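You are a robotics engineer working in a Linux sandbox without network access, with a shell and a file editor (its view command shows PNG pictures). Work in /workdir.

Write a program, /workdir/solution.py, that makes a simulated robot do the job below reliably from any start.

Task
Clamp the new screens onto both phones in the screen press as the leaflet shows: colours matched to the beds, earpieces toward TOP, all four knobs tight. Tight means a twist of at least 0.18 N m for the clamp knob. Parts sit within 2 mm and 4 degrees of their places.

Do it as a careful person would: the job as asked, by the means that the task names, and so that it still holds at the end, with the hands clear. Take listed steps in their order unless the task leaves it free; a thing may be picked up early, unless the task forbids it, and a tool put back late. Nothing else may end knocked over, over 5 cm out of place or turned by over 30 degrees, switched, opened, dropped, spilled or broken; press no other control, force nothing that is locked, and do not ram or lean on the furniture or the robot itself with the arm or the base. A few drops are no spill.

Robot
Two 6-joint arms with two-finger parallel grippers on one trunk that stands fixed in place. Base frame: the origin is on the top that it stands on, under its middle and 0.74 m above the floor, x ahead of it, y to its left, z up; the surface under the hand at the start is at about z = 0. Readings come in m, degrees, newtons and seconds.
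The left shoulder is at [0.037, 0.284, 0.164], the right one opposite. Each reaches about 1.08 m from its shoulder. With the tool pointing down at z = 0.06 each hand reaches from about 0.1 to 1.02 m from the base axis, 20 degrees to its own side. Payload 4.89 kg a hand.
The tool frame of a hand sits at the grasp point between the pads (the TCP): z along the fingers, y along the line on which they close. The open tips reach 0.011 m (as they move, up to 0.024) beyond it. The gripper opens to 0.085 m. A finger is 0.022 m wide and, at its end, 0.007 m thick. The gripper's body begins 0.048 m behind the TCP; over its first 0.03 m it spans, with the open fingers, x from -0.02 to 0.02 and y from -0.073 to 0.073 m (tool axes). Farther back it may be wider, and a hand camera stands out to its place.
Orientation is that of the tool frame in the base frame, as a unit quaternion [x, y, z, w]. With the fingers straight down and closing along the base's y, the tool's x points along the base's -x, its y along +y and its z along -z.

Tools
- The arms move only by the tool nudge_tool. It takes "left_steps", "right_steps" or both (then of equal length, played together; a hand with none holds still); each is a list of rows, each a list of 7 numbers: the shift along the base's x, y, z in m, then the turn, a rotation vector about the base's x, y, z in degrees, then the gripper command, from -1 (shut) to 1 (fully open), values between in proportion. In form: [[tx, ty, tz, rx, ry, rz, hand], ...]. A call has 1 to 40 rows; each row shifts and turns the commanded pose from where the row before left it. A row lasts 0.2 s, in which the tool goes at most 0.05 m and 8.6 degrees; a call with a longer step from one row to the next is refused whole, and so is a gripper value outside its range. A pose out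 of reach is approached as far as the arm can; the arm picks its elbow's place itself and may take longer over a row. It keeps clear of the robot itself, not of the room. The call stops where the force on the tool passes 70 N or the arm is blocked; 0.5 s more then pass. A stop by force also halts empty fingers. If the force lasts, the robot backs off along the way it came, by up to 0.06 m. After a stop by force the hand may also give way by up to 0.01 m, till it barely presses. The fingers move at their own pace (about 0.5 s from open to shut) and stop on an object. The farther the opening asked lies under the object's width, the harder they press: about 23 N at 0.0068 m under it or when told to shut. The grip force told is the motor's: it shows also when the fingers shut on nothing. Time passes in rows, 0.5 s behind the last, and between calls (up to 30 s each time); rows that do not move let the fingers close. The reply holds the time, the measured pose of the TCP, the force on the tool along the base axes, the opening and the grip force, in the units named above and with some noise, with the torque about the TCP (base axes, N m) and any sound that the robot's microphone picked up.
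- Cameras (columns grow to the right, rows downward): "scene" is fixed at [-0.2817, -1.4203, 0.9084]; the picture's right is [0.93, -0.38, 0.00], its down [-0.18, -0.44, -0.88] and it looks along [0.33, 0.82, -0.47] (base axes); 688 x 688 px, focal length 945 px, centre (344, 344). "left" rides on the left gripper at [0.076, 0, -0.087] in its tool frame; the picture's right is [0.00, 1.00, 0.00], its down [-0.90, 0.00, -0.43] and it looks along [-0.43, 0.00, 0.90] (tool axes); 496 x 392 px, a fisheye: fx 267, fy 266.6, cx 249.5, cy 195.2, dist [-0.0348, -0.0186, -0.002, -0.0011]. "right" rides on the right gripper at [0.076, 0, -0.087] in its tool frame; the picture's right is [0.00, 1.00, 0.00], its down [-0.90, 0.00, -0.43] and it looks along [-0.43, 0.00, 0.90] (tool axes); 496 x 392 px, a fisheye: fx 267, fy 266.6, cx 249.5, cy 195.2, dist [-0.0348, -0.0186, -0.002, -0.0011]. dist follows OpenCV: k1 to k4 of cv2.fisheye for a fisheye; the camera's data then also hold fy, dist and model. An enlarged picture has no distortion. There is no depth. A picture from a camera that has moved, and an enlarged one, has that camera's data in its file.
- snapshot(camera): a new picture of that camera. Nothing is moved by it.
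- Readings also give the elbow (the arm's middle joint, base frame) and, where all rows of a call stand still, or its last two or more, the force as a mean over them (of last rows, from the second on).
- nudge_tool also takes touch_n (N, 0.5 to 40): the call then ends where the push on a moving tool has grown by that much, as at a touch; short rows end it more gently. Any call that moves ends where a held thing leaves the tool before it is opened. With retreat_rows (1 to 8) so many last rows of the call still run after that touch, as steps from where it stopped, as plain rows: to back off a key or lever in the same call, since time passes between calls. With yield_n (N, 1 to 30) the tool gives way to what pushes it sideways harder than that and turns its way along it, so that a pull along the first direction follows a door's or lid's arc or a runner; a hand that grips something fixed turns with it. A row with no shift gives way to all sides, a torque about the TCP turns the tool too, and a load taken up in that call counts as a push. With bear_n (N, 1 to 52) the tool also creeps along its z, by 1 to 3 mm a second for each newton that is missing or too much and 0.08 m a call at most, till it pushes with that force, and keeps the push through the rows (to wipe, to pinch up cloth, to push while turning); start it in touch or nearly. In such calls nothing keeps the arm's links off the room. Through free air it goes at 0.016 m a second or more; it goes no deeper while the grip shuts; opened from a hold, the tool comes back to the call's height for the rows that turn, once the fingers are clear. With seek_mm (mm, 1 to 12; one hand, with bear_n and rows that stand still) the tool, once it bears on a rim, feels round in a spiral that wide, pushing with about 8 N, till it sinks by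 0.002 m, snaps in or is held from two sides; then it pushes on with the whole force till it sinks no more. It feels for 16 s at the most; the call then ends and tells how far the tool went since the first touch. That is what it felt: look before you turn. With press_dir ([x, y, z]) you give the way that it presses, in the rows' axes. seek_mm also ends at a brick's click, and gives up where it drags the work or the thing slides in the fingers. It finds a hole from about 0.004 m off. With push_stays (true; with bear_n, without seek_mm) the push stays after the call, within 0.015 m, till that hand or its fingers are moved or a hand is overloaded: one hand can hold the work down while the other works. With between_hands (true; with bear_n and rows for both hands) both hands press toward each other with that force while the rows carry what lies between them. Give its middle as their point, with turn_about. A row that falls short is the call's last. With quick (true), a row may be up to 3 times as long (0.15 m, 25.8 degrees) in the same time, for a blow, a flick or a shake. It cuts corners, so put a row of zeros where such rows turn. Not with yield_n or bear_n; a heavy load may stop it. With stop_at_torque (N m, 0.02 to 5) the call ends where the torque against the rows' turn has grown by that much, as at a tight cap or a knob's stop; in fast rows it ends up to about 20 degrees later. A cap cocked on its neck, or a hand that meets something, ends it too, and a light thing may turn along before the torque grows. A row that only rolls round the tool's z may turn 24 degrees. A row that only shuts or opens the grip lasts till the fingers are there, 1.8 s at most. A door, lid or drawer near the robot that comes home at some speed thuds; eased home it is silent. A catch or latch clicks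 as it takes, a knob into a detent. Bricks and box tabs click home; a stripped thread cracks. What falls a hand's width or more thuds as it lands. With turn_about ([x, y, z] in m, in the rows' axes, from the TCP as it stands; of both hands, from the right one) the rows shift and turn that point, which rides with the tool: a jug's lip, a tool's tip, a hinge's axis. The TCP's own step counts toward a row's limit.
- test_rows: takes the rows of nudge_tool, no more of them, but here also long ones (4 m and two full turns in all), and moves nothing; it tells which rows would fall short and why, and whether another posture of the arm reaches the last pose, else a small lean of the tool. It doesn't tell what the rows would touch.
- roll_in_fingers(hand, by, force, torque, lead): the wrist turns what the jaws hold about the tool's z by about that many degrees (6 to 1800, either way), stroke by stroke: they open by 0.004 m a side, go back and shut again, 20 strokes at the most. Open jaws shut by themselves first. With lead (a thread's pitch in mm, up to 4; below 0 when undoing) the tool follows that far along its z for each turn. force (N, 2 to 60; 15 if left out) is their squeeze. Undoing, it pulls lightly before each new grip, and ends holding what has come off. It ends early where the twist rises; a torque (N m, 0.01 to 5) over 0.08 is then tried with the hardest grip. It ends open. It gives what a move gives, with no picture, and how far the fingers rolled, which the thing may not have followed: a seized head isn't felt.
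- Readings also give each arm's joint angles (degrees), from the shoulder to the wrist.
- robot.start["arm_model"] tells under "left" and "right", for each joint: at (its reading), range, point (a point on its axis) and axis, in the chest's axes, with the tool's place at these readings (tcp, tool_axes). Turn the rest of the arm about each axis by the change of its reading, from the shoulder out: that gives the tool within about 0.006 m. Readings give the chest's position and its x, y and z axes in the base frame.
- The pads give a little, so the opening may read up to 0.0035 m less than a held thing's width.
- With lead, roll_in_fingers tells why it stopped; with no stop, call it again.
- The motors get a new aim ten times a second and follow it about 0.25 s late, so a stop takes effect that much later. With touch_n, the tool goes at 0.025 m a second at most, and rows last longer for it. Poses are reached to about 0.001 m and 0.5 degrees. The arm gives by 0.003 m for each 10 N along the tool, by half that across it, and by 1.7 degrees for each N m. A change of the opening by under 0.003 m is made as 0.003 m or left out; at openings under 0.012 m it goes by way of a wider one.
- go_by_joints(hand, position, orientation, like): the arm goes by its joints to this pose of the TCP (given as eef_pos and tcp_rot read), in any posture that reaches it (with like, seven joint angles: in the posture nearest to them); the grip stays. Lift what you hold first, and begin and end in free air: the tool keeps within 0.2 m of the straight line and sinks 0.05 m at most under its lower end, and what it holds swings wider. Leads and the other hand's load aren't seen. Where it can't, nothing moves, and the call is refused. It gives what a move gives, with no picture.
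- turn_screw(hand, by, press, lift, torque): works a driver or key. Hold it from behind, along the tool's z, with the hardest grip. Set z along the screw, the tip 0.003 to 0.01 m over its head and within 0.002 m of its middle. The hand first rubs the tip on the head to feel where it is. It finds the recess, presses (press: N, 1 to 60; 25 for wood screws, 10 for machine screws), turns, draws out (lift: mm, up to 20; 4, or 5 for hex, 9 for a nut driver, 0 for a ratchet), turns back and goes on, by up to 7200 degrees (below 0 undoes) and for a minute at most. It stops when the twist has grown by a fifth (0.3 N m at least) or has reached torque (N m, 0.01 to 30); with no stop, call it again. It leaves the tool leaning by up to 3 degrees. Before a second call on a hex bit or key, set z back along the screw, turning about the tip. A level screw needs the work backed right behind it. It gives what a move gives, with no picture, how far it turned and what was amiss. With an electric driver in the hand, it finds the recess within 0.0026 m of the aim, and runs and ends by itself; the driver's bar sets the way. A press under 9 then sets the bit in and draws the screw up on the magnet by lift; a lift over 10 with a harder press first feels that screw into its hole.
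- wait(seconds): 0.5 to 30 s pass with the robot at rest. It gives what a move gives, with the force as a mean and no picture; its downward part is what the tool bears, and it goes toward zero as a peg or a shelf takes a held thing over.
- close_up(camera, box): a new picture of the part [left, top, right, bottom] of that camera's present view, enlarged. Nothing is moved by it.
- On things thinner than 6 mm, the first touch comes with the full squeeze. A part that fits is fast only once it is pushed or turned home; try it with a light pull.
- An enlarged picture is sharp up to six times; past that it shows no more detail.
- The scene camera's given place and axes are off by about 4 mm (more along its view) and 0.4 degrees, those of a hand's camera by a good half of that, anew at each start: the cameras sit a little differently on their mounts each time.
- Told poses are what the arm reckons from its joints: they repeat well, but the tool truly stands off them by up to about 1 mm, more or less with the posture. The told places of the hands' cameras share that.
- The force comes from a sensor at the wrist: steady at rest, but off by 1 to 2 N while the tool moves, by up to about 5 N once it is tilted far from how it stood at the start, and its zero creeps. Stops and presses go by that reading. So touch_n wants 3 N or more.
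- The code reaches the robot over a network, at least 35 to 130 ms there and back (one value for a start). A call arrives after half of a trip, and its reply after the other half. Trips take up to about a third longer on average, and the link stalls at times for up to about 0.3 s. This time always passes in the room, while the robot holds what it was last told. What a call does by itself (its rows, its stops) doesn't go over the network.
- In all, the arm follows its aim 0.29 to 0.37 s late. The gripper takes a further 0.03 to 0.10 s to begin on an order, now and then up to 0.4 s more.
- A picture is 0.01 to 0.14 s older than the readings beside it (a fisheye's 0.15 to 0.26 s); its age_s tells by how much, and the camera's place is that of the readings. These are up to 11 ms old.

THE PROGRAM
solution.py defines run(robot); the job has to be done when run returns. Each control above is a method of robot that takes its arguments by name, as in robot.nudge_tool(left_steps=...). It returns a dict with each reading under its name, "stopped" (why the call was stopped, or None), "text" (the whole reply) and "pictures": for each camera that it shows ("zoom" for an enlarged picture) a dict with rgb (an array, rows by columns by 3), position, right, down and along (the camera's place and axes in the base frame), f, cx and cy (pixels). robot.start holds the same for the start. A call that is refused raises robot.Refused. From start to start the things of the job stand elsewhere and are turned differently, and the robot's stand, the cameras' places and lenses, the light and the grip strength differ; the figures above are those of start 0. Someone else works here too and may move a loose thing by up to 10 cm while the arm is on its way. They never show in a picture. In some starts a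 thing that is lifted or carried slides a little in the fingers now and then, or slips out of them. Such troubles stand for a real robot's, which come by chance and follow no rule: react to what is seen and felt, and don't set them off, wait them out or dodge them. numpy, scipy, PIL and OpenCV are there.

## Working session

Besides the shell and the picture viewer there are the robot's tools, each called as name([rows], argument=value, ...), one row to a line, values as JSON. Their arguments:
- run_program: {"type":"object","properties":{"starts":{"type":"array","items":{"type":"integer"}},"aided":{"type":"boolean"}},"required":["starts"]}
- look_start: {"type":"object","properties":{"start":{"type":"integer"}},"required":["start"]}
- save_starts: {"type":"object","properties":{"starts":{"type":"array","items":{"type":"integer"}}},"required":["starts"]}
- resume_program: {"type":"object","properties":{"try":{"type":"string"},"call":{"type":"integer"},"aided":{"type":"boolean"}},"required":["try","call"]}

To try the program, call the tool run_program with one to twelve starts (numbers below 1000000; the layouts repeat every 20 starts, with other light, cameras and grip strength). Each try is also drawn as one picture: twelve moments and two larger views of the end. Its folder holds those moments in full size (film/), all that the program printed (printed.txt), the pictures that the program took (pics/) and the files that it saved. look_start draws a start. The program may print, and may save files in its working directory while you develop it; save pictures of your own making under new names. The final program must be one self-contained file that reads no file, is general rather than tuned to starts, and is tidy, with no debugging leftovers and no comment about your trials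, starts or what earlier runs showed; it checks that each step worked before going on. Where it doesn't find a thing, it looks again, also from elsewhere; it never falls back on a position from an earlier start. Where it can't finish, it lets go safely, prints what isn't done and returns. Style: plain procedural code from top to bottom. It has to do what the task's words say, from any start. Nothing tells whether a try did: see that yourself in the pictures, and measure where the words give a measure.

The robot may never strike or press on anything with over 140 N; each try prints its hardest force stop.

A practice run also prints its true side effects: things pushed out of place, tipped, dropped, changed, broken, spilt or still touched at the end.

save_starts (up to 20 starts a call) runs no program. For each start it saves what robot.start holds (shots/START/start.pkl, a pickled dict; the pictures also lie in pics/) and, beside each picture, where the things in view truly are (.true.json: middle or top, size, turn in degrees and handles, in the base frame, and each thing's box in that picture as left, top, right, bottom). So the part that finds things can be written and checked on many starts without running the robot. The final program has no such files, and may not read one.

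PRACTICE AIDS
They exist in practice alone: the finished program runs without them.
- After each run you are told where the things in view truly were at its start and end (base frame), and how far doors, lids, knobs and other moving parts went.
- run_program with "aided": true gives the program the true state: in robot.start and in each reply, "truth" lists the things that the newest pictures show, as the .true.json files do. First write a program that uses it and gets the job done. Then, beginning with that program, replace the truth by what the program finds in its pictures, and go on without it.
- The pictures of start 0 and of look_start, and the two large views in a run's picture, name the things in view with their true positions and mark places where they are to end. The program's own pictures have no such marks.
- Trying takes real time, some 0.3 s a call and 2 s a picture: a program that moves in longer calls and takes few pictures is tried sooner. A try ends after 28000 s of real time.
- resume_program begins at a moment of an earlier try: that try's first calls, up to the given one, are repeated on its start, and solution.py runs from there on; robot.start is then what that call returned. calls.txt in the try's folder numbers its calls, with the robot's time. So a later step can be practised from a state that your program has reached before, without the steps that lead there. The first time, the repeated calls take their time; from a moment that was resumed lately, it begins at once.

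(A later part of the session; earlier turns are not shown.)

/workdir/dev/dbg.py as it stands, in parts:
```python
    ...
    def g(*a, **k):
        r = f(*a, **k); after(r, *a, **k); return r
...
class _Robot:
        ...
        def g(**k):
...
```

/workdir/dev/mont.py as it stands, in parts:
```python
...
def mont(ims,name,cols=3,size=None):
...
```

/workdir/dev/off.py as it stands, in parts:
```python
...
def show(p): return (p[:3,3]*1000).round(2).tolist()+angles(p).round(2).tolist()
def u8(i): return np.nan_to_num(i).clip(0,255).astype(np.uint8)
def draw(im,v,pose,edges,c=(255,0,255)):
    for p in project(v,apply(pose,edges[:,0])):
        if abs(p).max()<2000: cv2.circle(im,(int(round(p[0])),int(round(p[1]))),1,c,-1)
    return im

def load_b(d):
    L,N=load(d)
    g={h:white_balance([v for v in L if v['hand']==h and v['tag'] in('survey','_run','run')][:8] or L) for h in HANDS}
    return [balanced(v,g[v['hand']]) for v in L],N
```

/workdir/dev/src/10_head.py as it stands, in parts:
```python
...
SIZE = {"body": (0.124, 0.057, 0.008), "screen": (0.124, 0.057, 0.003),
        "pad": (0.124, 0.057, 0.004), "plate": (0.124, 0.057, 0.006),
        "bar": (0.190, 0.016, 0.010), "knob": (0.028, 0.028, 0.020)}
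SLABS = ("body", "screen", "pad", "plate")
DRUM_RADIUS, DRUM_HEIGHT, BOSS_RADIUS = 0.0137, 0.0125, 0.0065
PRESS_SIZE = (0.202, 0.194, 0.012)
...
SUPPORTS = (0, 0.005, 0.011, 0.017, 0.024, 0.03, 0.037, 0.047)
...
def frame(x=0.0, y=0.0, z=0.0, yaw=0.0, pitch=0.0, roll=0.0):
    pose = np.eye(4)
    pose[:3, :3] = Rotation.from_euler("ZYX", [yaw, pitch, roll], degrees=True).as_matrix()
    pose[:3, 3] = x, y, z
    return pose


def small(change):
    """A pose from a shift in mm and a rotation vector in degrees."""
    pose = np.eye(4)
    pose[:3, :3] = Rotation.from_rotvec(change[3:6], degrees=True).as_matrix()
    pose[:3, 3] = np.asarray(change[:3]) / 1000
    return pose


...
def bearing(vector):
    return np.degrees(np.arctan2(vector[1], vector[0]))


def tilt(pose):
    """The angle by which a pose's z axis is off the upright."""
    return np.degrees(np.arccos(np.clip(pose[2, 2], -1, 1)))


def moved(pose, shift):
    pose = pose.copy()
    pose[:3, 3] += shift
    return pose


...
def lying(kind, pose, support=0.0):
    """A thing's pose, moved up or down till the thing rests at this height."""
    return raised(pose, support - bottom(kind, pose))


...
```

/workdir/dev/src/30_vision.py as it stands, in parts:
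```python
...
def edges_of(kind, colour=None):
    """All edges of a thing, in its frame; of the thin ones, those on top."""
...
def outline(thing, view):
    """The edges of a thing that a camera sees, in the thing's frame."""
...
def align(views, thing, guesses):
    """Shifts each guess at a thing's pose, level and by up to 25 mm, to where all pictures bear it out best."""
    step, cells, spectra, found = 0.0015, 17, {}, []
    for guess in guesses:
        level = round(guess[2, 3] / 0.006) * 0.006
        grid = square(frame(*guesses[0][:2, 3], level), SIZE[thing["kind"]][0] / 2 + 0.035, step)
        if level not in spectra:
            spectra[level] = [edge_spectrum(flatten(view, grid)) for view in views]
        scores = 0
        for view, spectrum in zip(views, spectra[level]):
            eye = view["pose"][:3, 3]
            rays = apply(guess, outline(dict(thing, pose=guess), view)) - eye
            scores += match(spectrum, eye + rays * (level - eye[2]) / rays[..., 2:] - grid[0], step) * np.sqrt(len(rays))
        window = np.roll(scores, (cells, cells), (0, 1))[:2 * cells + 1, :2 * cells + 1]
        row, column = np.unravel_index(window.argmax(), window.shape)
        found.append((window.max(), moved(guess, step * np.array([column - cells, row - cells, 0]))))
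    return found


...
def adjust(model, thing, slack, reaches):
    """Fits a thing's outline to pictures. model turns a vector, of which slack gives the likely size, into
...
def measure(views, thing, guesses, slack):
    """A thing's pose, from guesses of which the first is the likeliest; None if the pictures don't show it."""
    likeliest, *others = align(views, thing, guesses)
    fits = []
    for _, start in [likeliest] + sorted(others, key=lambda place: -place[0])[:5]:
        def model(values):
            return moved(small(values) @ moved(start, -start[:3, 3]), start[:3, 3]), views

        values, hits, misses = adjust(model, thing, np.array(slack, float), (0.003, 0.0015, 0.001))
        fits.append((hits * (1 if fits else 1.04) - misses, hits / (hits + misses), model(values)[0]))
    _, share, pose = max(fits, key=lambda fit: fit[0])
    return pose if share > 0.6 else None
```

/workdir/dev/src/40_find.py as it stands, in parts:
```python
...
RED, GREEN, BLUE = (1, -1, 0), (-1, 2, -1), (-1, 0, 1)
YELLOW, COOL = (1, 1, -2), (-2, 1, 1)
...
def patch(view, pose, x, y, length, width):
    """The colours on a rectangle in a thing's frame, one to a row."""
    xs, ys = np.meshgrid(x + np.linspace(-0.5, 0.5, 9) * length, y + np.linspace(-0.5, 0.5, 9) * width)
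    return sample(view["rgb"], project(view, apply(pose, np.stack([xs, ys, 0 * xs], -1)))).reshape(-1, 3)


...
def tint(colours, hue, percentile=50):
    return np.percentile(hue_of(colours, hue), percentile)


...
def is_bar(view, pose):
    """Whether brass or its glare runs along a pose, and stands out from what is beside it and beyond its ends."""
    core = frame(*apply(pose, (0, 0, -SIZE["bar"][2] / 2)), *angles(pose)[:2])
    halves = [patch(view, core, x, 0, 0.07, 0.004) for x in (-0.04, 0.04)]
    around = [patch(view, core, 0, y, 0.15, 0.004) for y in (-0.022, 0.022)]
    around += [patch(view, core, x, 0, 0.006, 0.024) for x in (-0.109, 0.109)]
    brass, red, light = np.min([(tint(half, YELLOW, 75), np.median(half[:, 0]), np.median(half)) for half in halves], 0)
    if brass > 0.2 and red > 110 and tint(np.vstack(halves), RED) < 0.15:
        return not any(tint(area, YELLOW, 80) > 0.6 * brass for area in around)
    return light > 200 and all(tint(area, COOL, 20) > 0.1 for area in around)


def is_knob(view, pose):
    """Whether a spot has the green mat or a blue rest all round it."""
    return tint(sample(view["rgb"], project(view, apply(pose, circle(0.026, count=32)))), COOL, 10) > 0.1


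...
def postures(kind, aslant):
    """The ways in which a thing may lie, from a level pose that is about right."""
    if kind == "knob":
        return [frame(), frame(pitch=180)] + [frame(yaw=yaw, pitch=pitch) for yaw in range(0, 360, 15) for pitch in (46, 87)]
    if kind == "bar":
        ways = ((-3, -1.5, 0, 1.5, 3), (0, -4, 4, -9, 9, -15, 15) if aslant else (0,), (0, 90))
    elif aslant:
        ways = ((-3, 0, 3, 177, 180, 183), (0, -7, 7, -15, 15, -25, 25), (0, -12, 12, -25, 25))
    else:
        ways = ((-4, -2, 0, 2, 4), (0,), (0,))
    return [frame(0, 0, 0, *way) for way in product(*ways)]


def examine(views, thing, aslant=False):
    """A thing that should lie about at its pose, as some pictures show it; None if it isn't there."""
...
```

View /workdir/pics/m17.png

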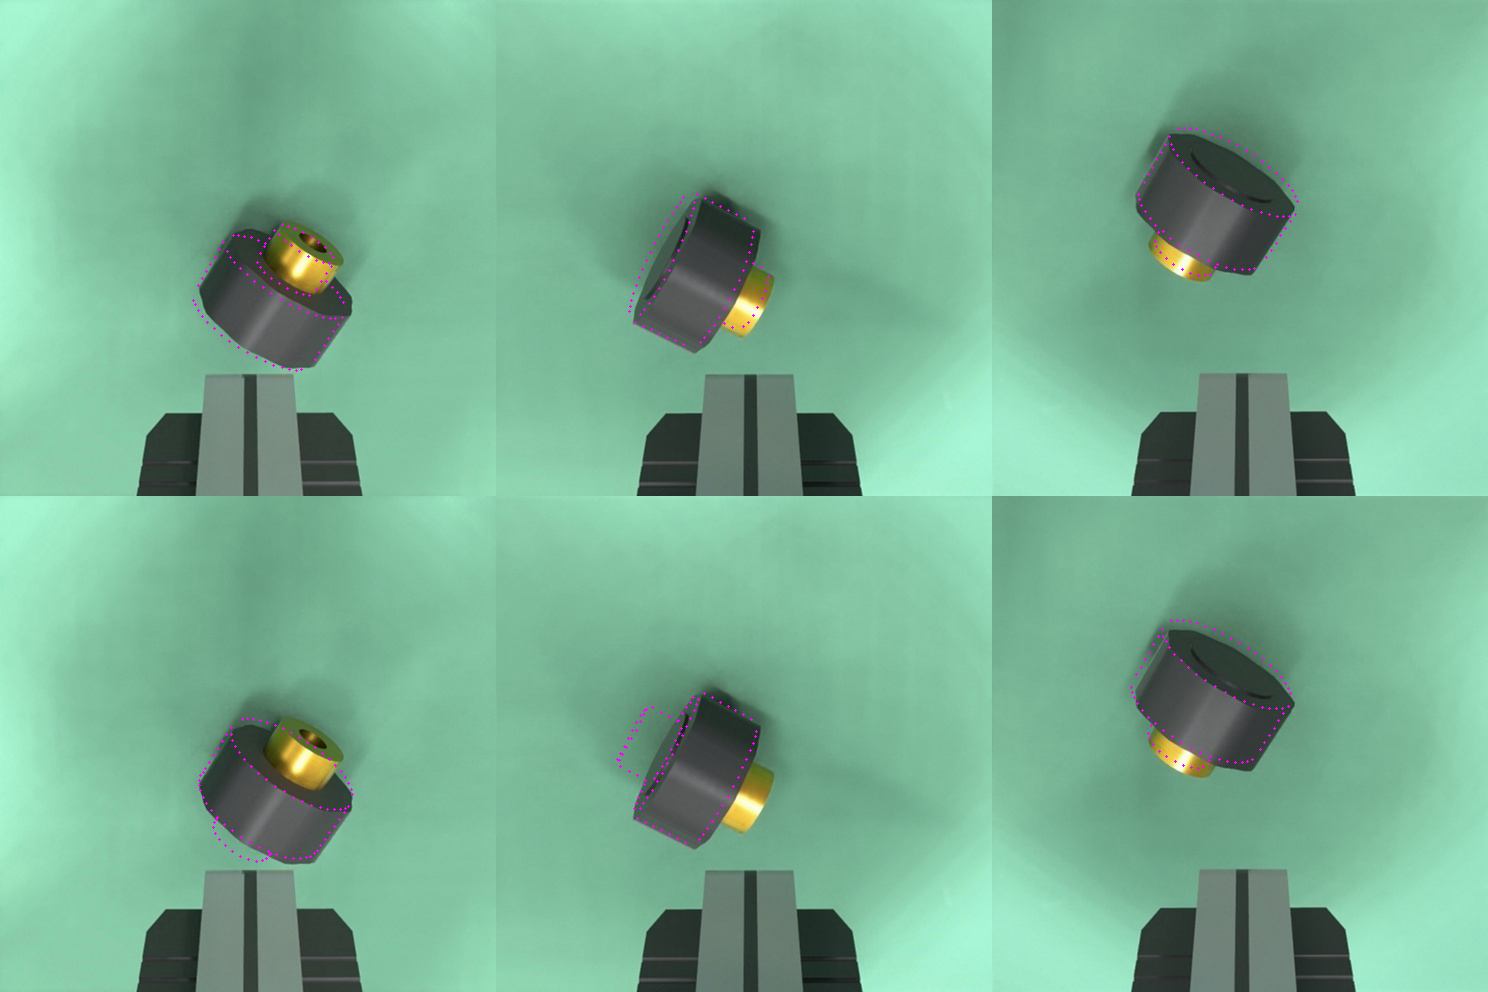

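```bash
cd /workdir; python3 - <<'E'
p='dev/src/30_vision.py'; s=open(p).read()
s=s.replace("    step, cells, spectra, found = 0.0015, 17, {}, []\n","    step = 0.0007 if thing[\"kind\"] == \"knob\" else 0.0015\n    cells, spectra, found = int(0.025 / step), {}, []\n")
open(p,'w').write(s)
p='dev/src/40_find.py'; s=open(p).read()
old=s[s.index('    halves = [patch'):s.index('def is_knob')]
new='''    along = patch(view, core, 0, 0, 0.15, 0.004)
    around = [patch(view, core, 0, y, 0.15, 0.004) for y in (-0.022, 0.022)]
    around += [patch(view, core, x, 0, 0.006, 0.024) for x in (-0.109, 0.109)]
    brass = tint(along, YELLOW, 75)
    if brass > 0.2 and np.median(along[:, 0]) > 110 and tint(along, RED) < 0.15 and tint(along, COOL, 85) < 0.05:
        return not any(tint(area, YELLOW, 80) > 0.6 * brass for area in around)
    return np.median(along) > 200 and all(tint(area, COOL, 20) > 0.1 for area in around)


'''
s=s.replace(old,new)
open(p,'w').write(s)
E
cat > dev/t17.py <<'E'
from off import *
import off
L,N=load_b('runs/021_start106'); V=[L[i] for i in (22,23,24)]
th=dict(kind='knob',colour=None,pose=frame(0.355,-0.355,0.02))
level=th['pose']
G=[lying('knob',level@p,s) for p in postures('knob',0) for s in SUPPORTS]
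t0=time.time(); A=sorted(align(V,th,G),key=lambda a:-a[0]); print(time.time()-t0)
for s,p in A[:6]: print(round(s,2),np.round(show(p),1),round(tilt(p)))
start=next(p for s,p in A if abs(tilt(p)-87)<1)
def model(values): return moved(small(values) @ moved(start, -start[:3, 3]), start[:3, 3]), V
best=None
for R,H,B,T in product((0.0137,0.014),(0.0125,0.013,0.0135,0.014),(0.0065,0.007),(0.0195,0.020,0.0205)):
    off.DRUM_RADIUS,off.DRUM_HEIGHT,off.BOSS_RADIUS=R,H,B; SIZE['knob']=(.028,.028,T); edges_of.cache_clear()
    v,h,m=adjust(model,th,np.array((5,5,3,3,3,5.)),(0.003,0.0015,0.001,0.0005))
    if best is None or h-m>best[0]-12: print(R,H,B,T,h,m,np.round(show(model(v)[0]),1))
    if best is None or h-m>best[0]: best=(h-m,model(v)[0],[outline(dict(th,pose=model(v)[0]),w) for w in V])
mont([draw(u8(v['rgb']).copy(),v,best[1],o) for v,o in zip(V,best[2])],'m17',3)
E
python3 dev/t17.py
```

```text
1.718937635421753
12.67 [ 364.8 -368.3   14.3  -90.    87.    -0. ] 87
12.39 [ 364.8 -354.3   14.3   90.    87.    -0. ] 87
11.95 [ 359.2 -357.8   18.6  165.    46.     0. ] 46
11.58 [ 359.9 -357.1   18.6  150.    46.     0. ] 46
11.34 [ 363.4 -364.8   18.6 -105.    46.     0. ] 46
10.98 [ 358.5 -358.5   18.6  180.    46.     0. ] 46
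0.0137 0.0125 0.0065 0.0195 137 110 [ 364.4 -367.2   14.3  -85.8   88.8    4.8]
0.0137 0.0125 0.0065 0.02 158 91 [ 364.4 -367.2   14.2  -64.8   88.8   25.6]
0.0137 0.0125 0.007 0.02 155 95 [ 364.4 -367.3   14.2  -84.2   89.     6.4]
0.0137 0.013 0.0065 0.0195 158 87 [ 364.4 -367.4   14.   -20.1   89.4   70.8]
0.0137 0.013 0.0065 0.02 183 64 [ 364.4 -367.4   14.1   -9.    89.2   81.7]
0.0137 0.013 0.0065 0.0205 179 69 [ 364.4 -367.4   14.    -9.7   88.8   81.1]
0.0137 0.013 0.007 0.02 203 44 [ 364.4 -367.4   14.   -17.1   89.5   73.8]
```

View /workdir/pics/m17.png

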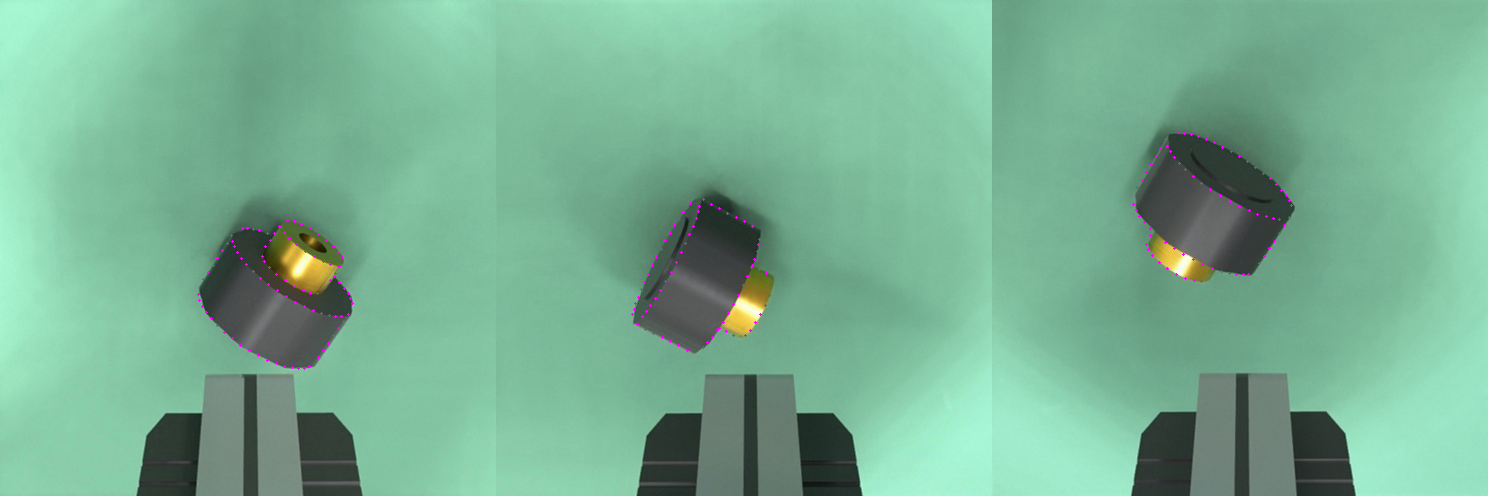

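```bash
cd /workdir; sed -i 's/DRUM_RADIUS, DRUM_HEIGHT, BOSS_RADIUS = 0.0137, 0.0125, 0.0065/DRUM_RADIUS, DRUM_HEIGHT, BOSS_RADIUS = 0.0137, 0.013, 0.007/' dev/src/10_head.py
cat > dev/t17.py <<'E'
from off import *
import off
L,N=load_b('runs/021_start106'); V=[L[i] for i in (22,23,24)]
th=dict(kind='knob',colour=None,pose=frame(0.355,-0.355,0.02))
level=th['pose']
G=[lying('knob',level@p@frame(),s) for p in postures('knob',0) for s in SUPPORTS[:3]]
for c,wide,off_ in ((25,0,0),(25,0,7),(200,0,7),(25,1,7),(200,1,7)):
    def es(image):
        dy, dx = np.gradient(image, axis=(0, 1))
        xx, yy, xy = (dx * dx).sum(2), (dy * dy).sum(2), (dx * dy).sum(2)
        field = np.nan_to_num(np.dstack([yy - xx, -2 * xy]) / (xx + yy + c)[..., None])
        return fft2((cv2.GaussianBlur(field, (0, 0), 0.8)-wide*cv2.GaussianBlur(field, (0, 0), 4)) @ np.array([1, 1j], np.complex64))
    off.edge_spectrum=es
    for W in (V,V[:2],V[1:2]):
        A=sorted(align(W,th,[g@frame(roll=off_) if abs(tilt(g)-87)<1 else g for g in G]),key=lambda a:-a[0])
        print(c,wide,off_,len(W),[(round(float(s),1),round(bearing(p[:,2])),round(tilt(p))) for s,p in A[:5]])
E
python3 dev/t17.py
```

```text
25 0 0 3 [(13.6, 90, 87), (12.8, -90, 87), (11.8, 165, 46), (11.3, -105, 46), (11.2, 150, 46)]
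25 0 0 2 [(9.2, 90, 87), (8.3, -90, 87), (8.0, 165, 46), (7.8, 0, 0), (7.8, 150, 46)]
25 0 0 1 [(4.5, 90, 87), (4.3, 90, 87), (4.3, 90, 87), (4.1, 135, 46), (4.1, 150, 46)]
25 0 7 3 [(11.8, 165, 46), (11.3, -105, 46), (11.2, 150, 46), (10.9, -120, 46), (10.9, 180, 46)]
25 0 7 2 [(8.0, 165, 46), (7.8, 0, 0), (7.8, 150, 46), (7.8, -120, 46), (7.6, -105, 46)]
25 0 7 1 [(4.1, 135, 46), (4.1, 150, 46), (4.0, -105, 46), (3.9, -105, 46), (3.9, -120, 46)]
200 0 7 3 [(8.4, -105, 46), (7.8, -120, 46), (7.6, 165, 46), (7.4, 0, 0), (7.3, 150, 46)]
200 0 7 2 [(5.9, -105, 46), (5.6, -120, 46), (5.5, -120, 46), (5.2, -97, 87), (5.1, 165, 46)]
200 0 7 1 [(2.7, 120, 46), (2.7, -120, 46), (2.7, 135, 46), (2.6, -105, 46), (2.6, -120, 46)]
25 1 7 3 [(6.3, -105, 46), (5.5, 83, 87), (5.4, -120, 46), (5.2, -97, 87), (5.2, 98, 87)]
25 1 7 2 [(4.5, -105, 46), (3.9, -97, 87), (3.7, 83, 87), (3.7, -97, 87), (3.6, -120, 46)]
25 1 7 1 [(2.4, 98, 87), (2.2, 98, 87), (2.2, 98, 87), (2.1, -75, 46), (2.0, -75, 46)]
200 1 7 3 [(5.3, -105, 46), (4.5, -120, 46), (4.2, 83, 87), (4.2, -97, 87), (4.1, 98, 87)]
200 1 7 2 [(4.0, -105, 46), (3.3, -97, 87), (3.2, -120, 46), (3.1, 83, 87), (3.0, -120, 46)]
200 1 7 1 [(1.9, 98, 87), (1.8, 98, 87), (1.8, 98, 87), (1.8, -120, 46), (1.7, 120, 46)]
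```

```bash
cd /workdir; python3 - <<'E'
p='dev/src/30_vision.py'; s=open(p).read()
s=s.replace("sorted(others, key=lambda place: -place[0])[:5]:","sorted(others, key=lambda place: -place[0])[:24 if thing[\"kind\"] == \"knob\" else 6]:")
open(p,'w').write(s)
p='dev/src/40_find.py'; s=open(p).read()
s=s.replace("for yaw in range(0, 360, 15) for pitch in (46, 87)]","for yaw in range(0, 360, 10) for pitch in (46, 88)]")
open(p,'w').write(s)
E
cat > dev/t17.py <<'E'
from off import *
import off
L,N=load_b('runs/021_start106'); V=[L[i] for i in (22,23,24)]
th=dict(kind='knob',colour=None,pose=frame(0.355,-0.355,0.02))
_adj=adjust
def adj(model,*a):
    r=_adj(model,*a); p=model(r[0])[0]; SH.append((int(r[1]-r[2]),round(float(r[1]/(r[1]+r[2])),2),round(bearing(p[:,2])),round(tilt(p)))); return r
off.adjust=adj
_p=postures
for o in (0,5):
  off.postures=lambda *a:[frame(yaw=o)@p for p in _p(*a)]
  for W in (V,V[:2],V[1:],V[1:2],V[:1]):
    SH=[]; t0=time.time(); s=examine(W,th)
    print(o,len(W),s and np.round(show(s['pose'])[:3],1),sorted(set(SH),reverse=True)[:5],round(time.time()-t0,1))
E
python3 dev/t17.py
```

```text
0 3 [ 364.4 -367.4   14. ] [(205, 0.91, -91, 90), (102, 0.7, 89, 90), (5, 0.51, -117, 44), (-10, 0.48, -111, 43), (-13, 0.47, -108, 43)] 4.5
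0 2 [ 364.5 -367.3   14.2] [(146, 0.93, -91, 90), (144, 0.92, -91, 90), (73, 0.72, 89, 90), (18, 0.55, -111, 43), (15, 0.54, -117, 44)] 3.5
0 2 [ 364.3 -367.4   14. ] [(126, 0.91, -91, 90), (60, 0.67, 89, 90), (58, 0.67, 89, 90), (-19, 0.44, -164, 47), (-21, 0.43, -115, 44)] 3.3
0 1 [ 364.3 -367.4   14.3] [(59, 0.89, -91, 90), (29, 0.67, 90, 89), (25, 0.65, 91, 87), (23, 0.64, 90, 90), (15, 0.59, 91, 86)] 1.9
0 1 [ 364.6 -367.3   14.4] [(83, 0.94, -90, 90), (77, 0.91, -91, 89), (72, 0.88, -91, 89), (44, 0.76, 89, 90), (40, 0.74, 90, 90)] 2.1
5 3 [ 364.4 -367.4   14. ] [(205, 0.91, -91, 90), (104, 0.7, 89, 90), (98, 0.69, 89, 90), (-5, 0.49, -115, 43), (-16, 0.47, -109, 43)] 5.0
5 2 [ 364.5 -367.3   14.2] [(146, 0.93, -91, 90), (144, 0.92, -91, 90), (73, 0.72, 89, 90), (71, 0.71, 89, 90), (27, 0.58, -114, 43)] 3.2
5 2 [ 364.3 -367.4   14. ] [(126, 0.91, -91, 90), (64, 0.68, 89, 90), (62, 0.68, 89, 90), (60, 0.67, 89, 90), (-22, 0.43, -111, 43)] 3.3
5 1 [ 357.7 -356.5   27. ] [(19, 0.61, 92, 86), (17, 0.6, 91, 86), (0, 0.5, 132, 43), (-3, 0.48, 121, 45), (-6, 0.46, -120, 45)] 2.0
5 1 [ 364.6 -367.3   14.4] [(83, 0.94, -91, 90), (79, 0.92, -91, 89), (74, 0.89, -91, 89), (29, 0.66, -110, 44), (26, 0.65, -105, 47)] 2.0
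```

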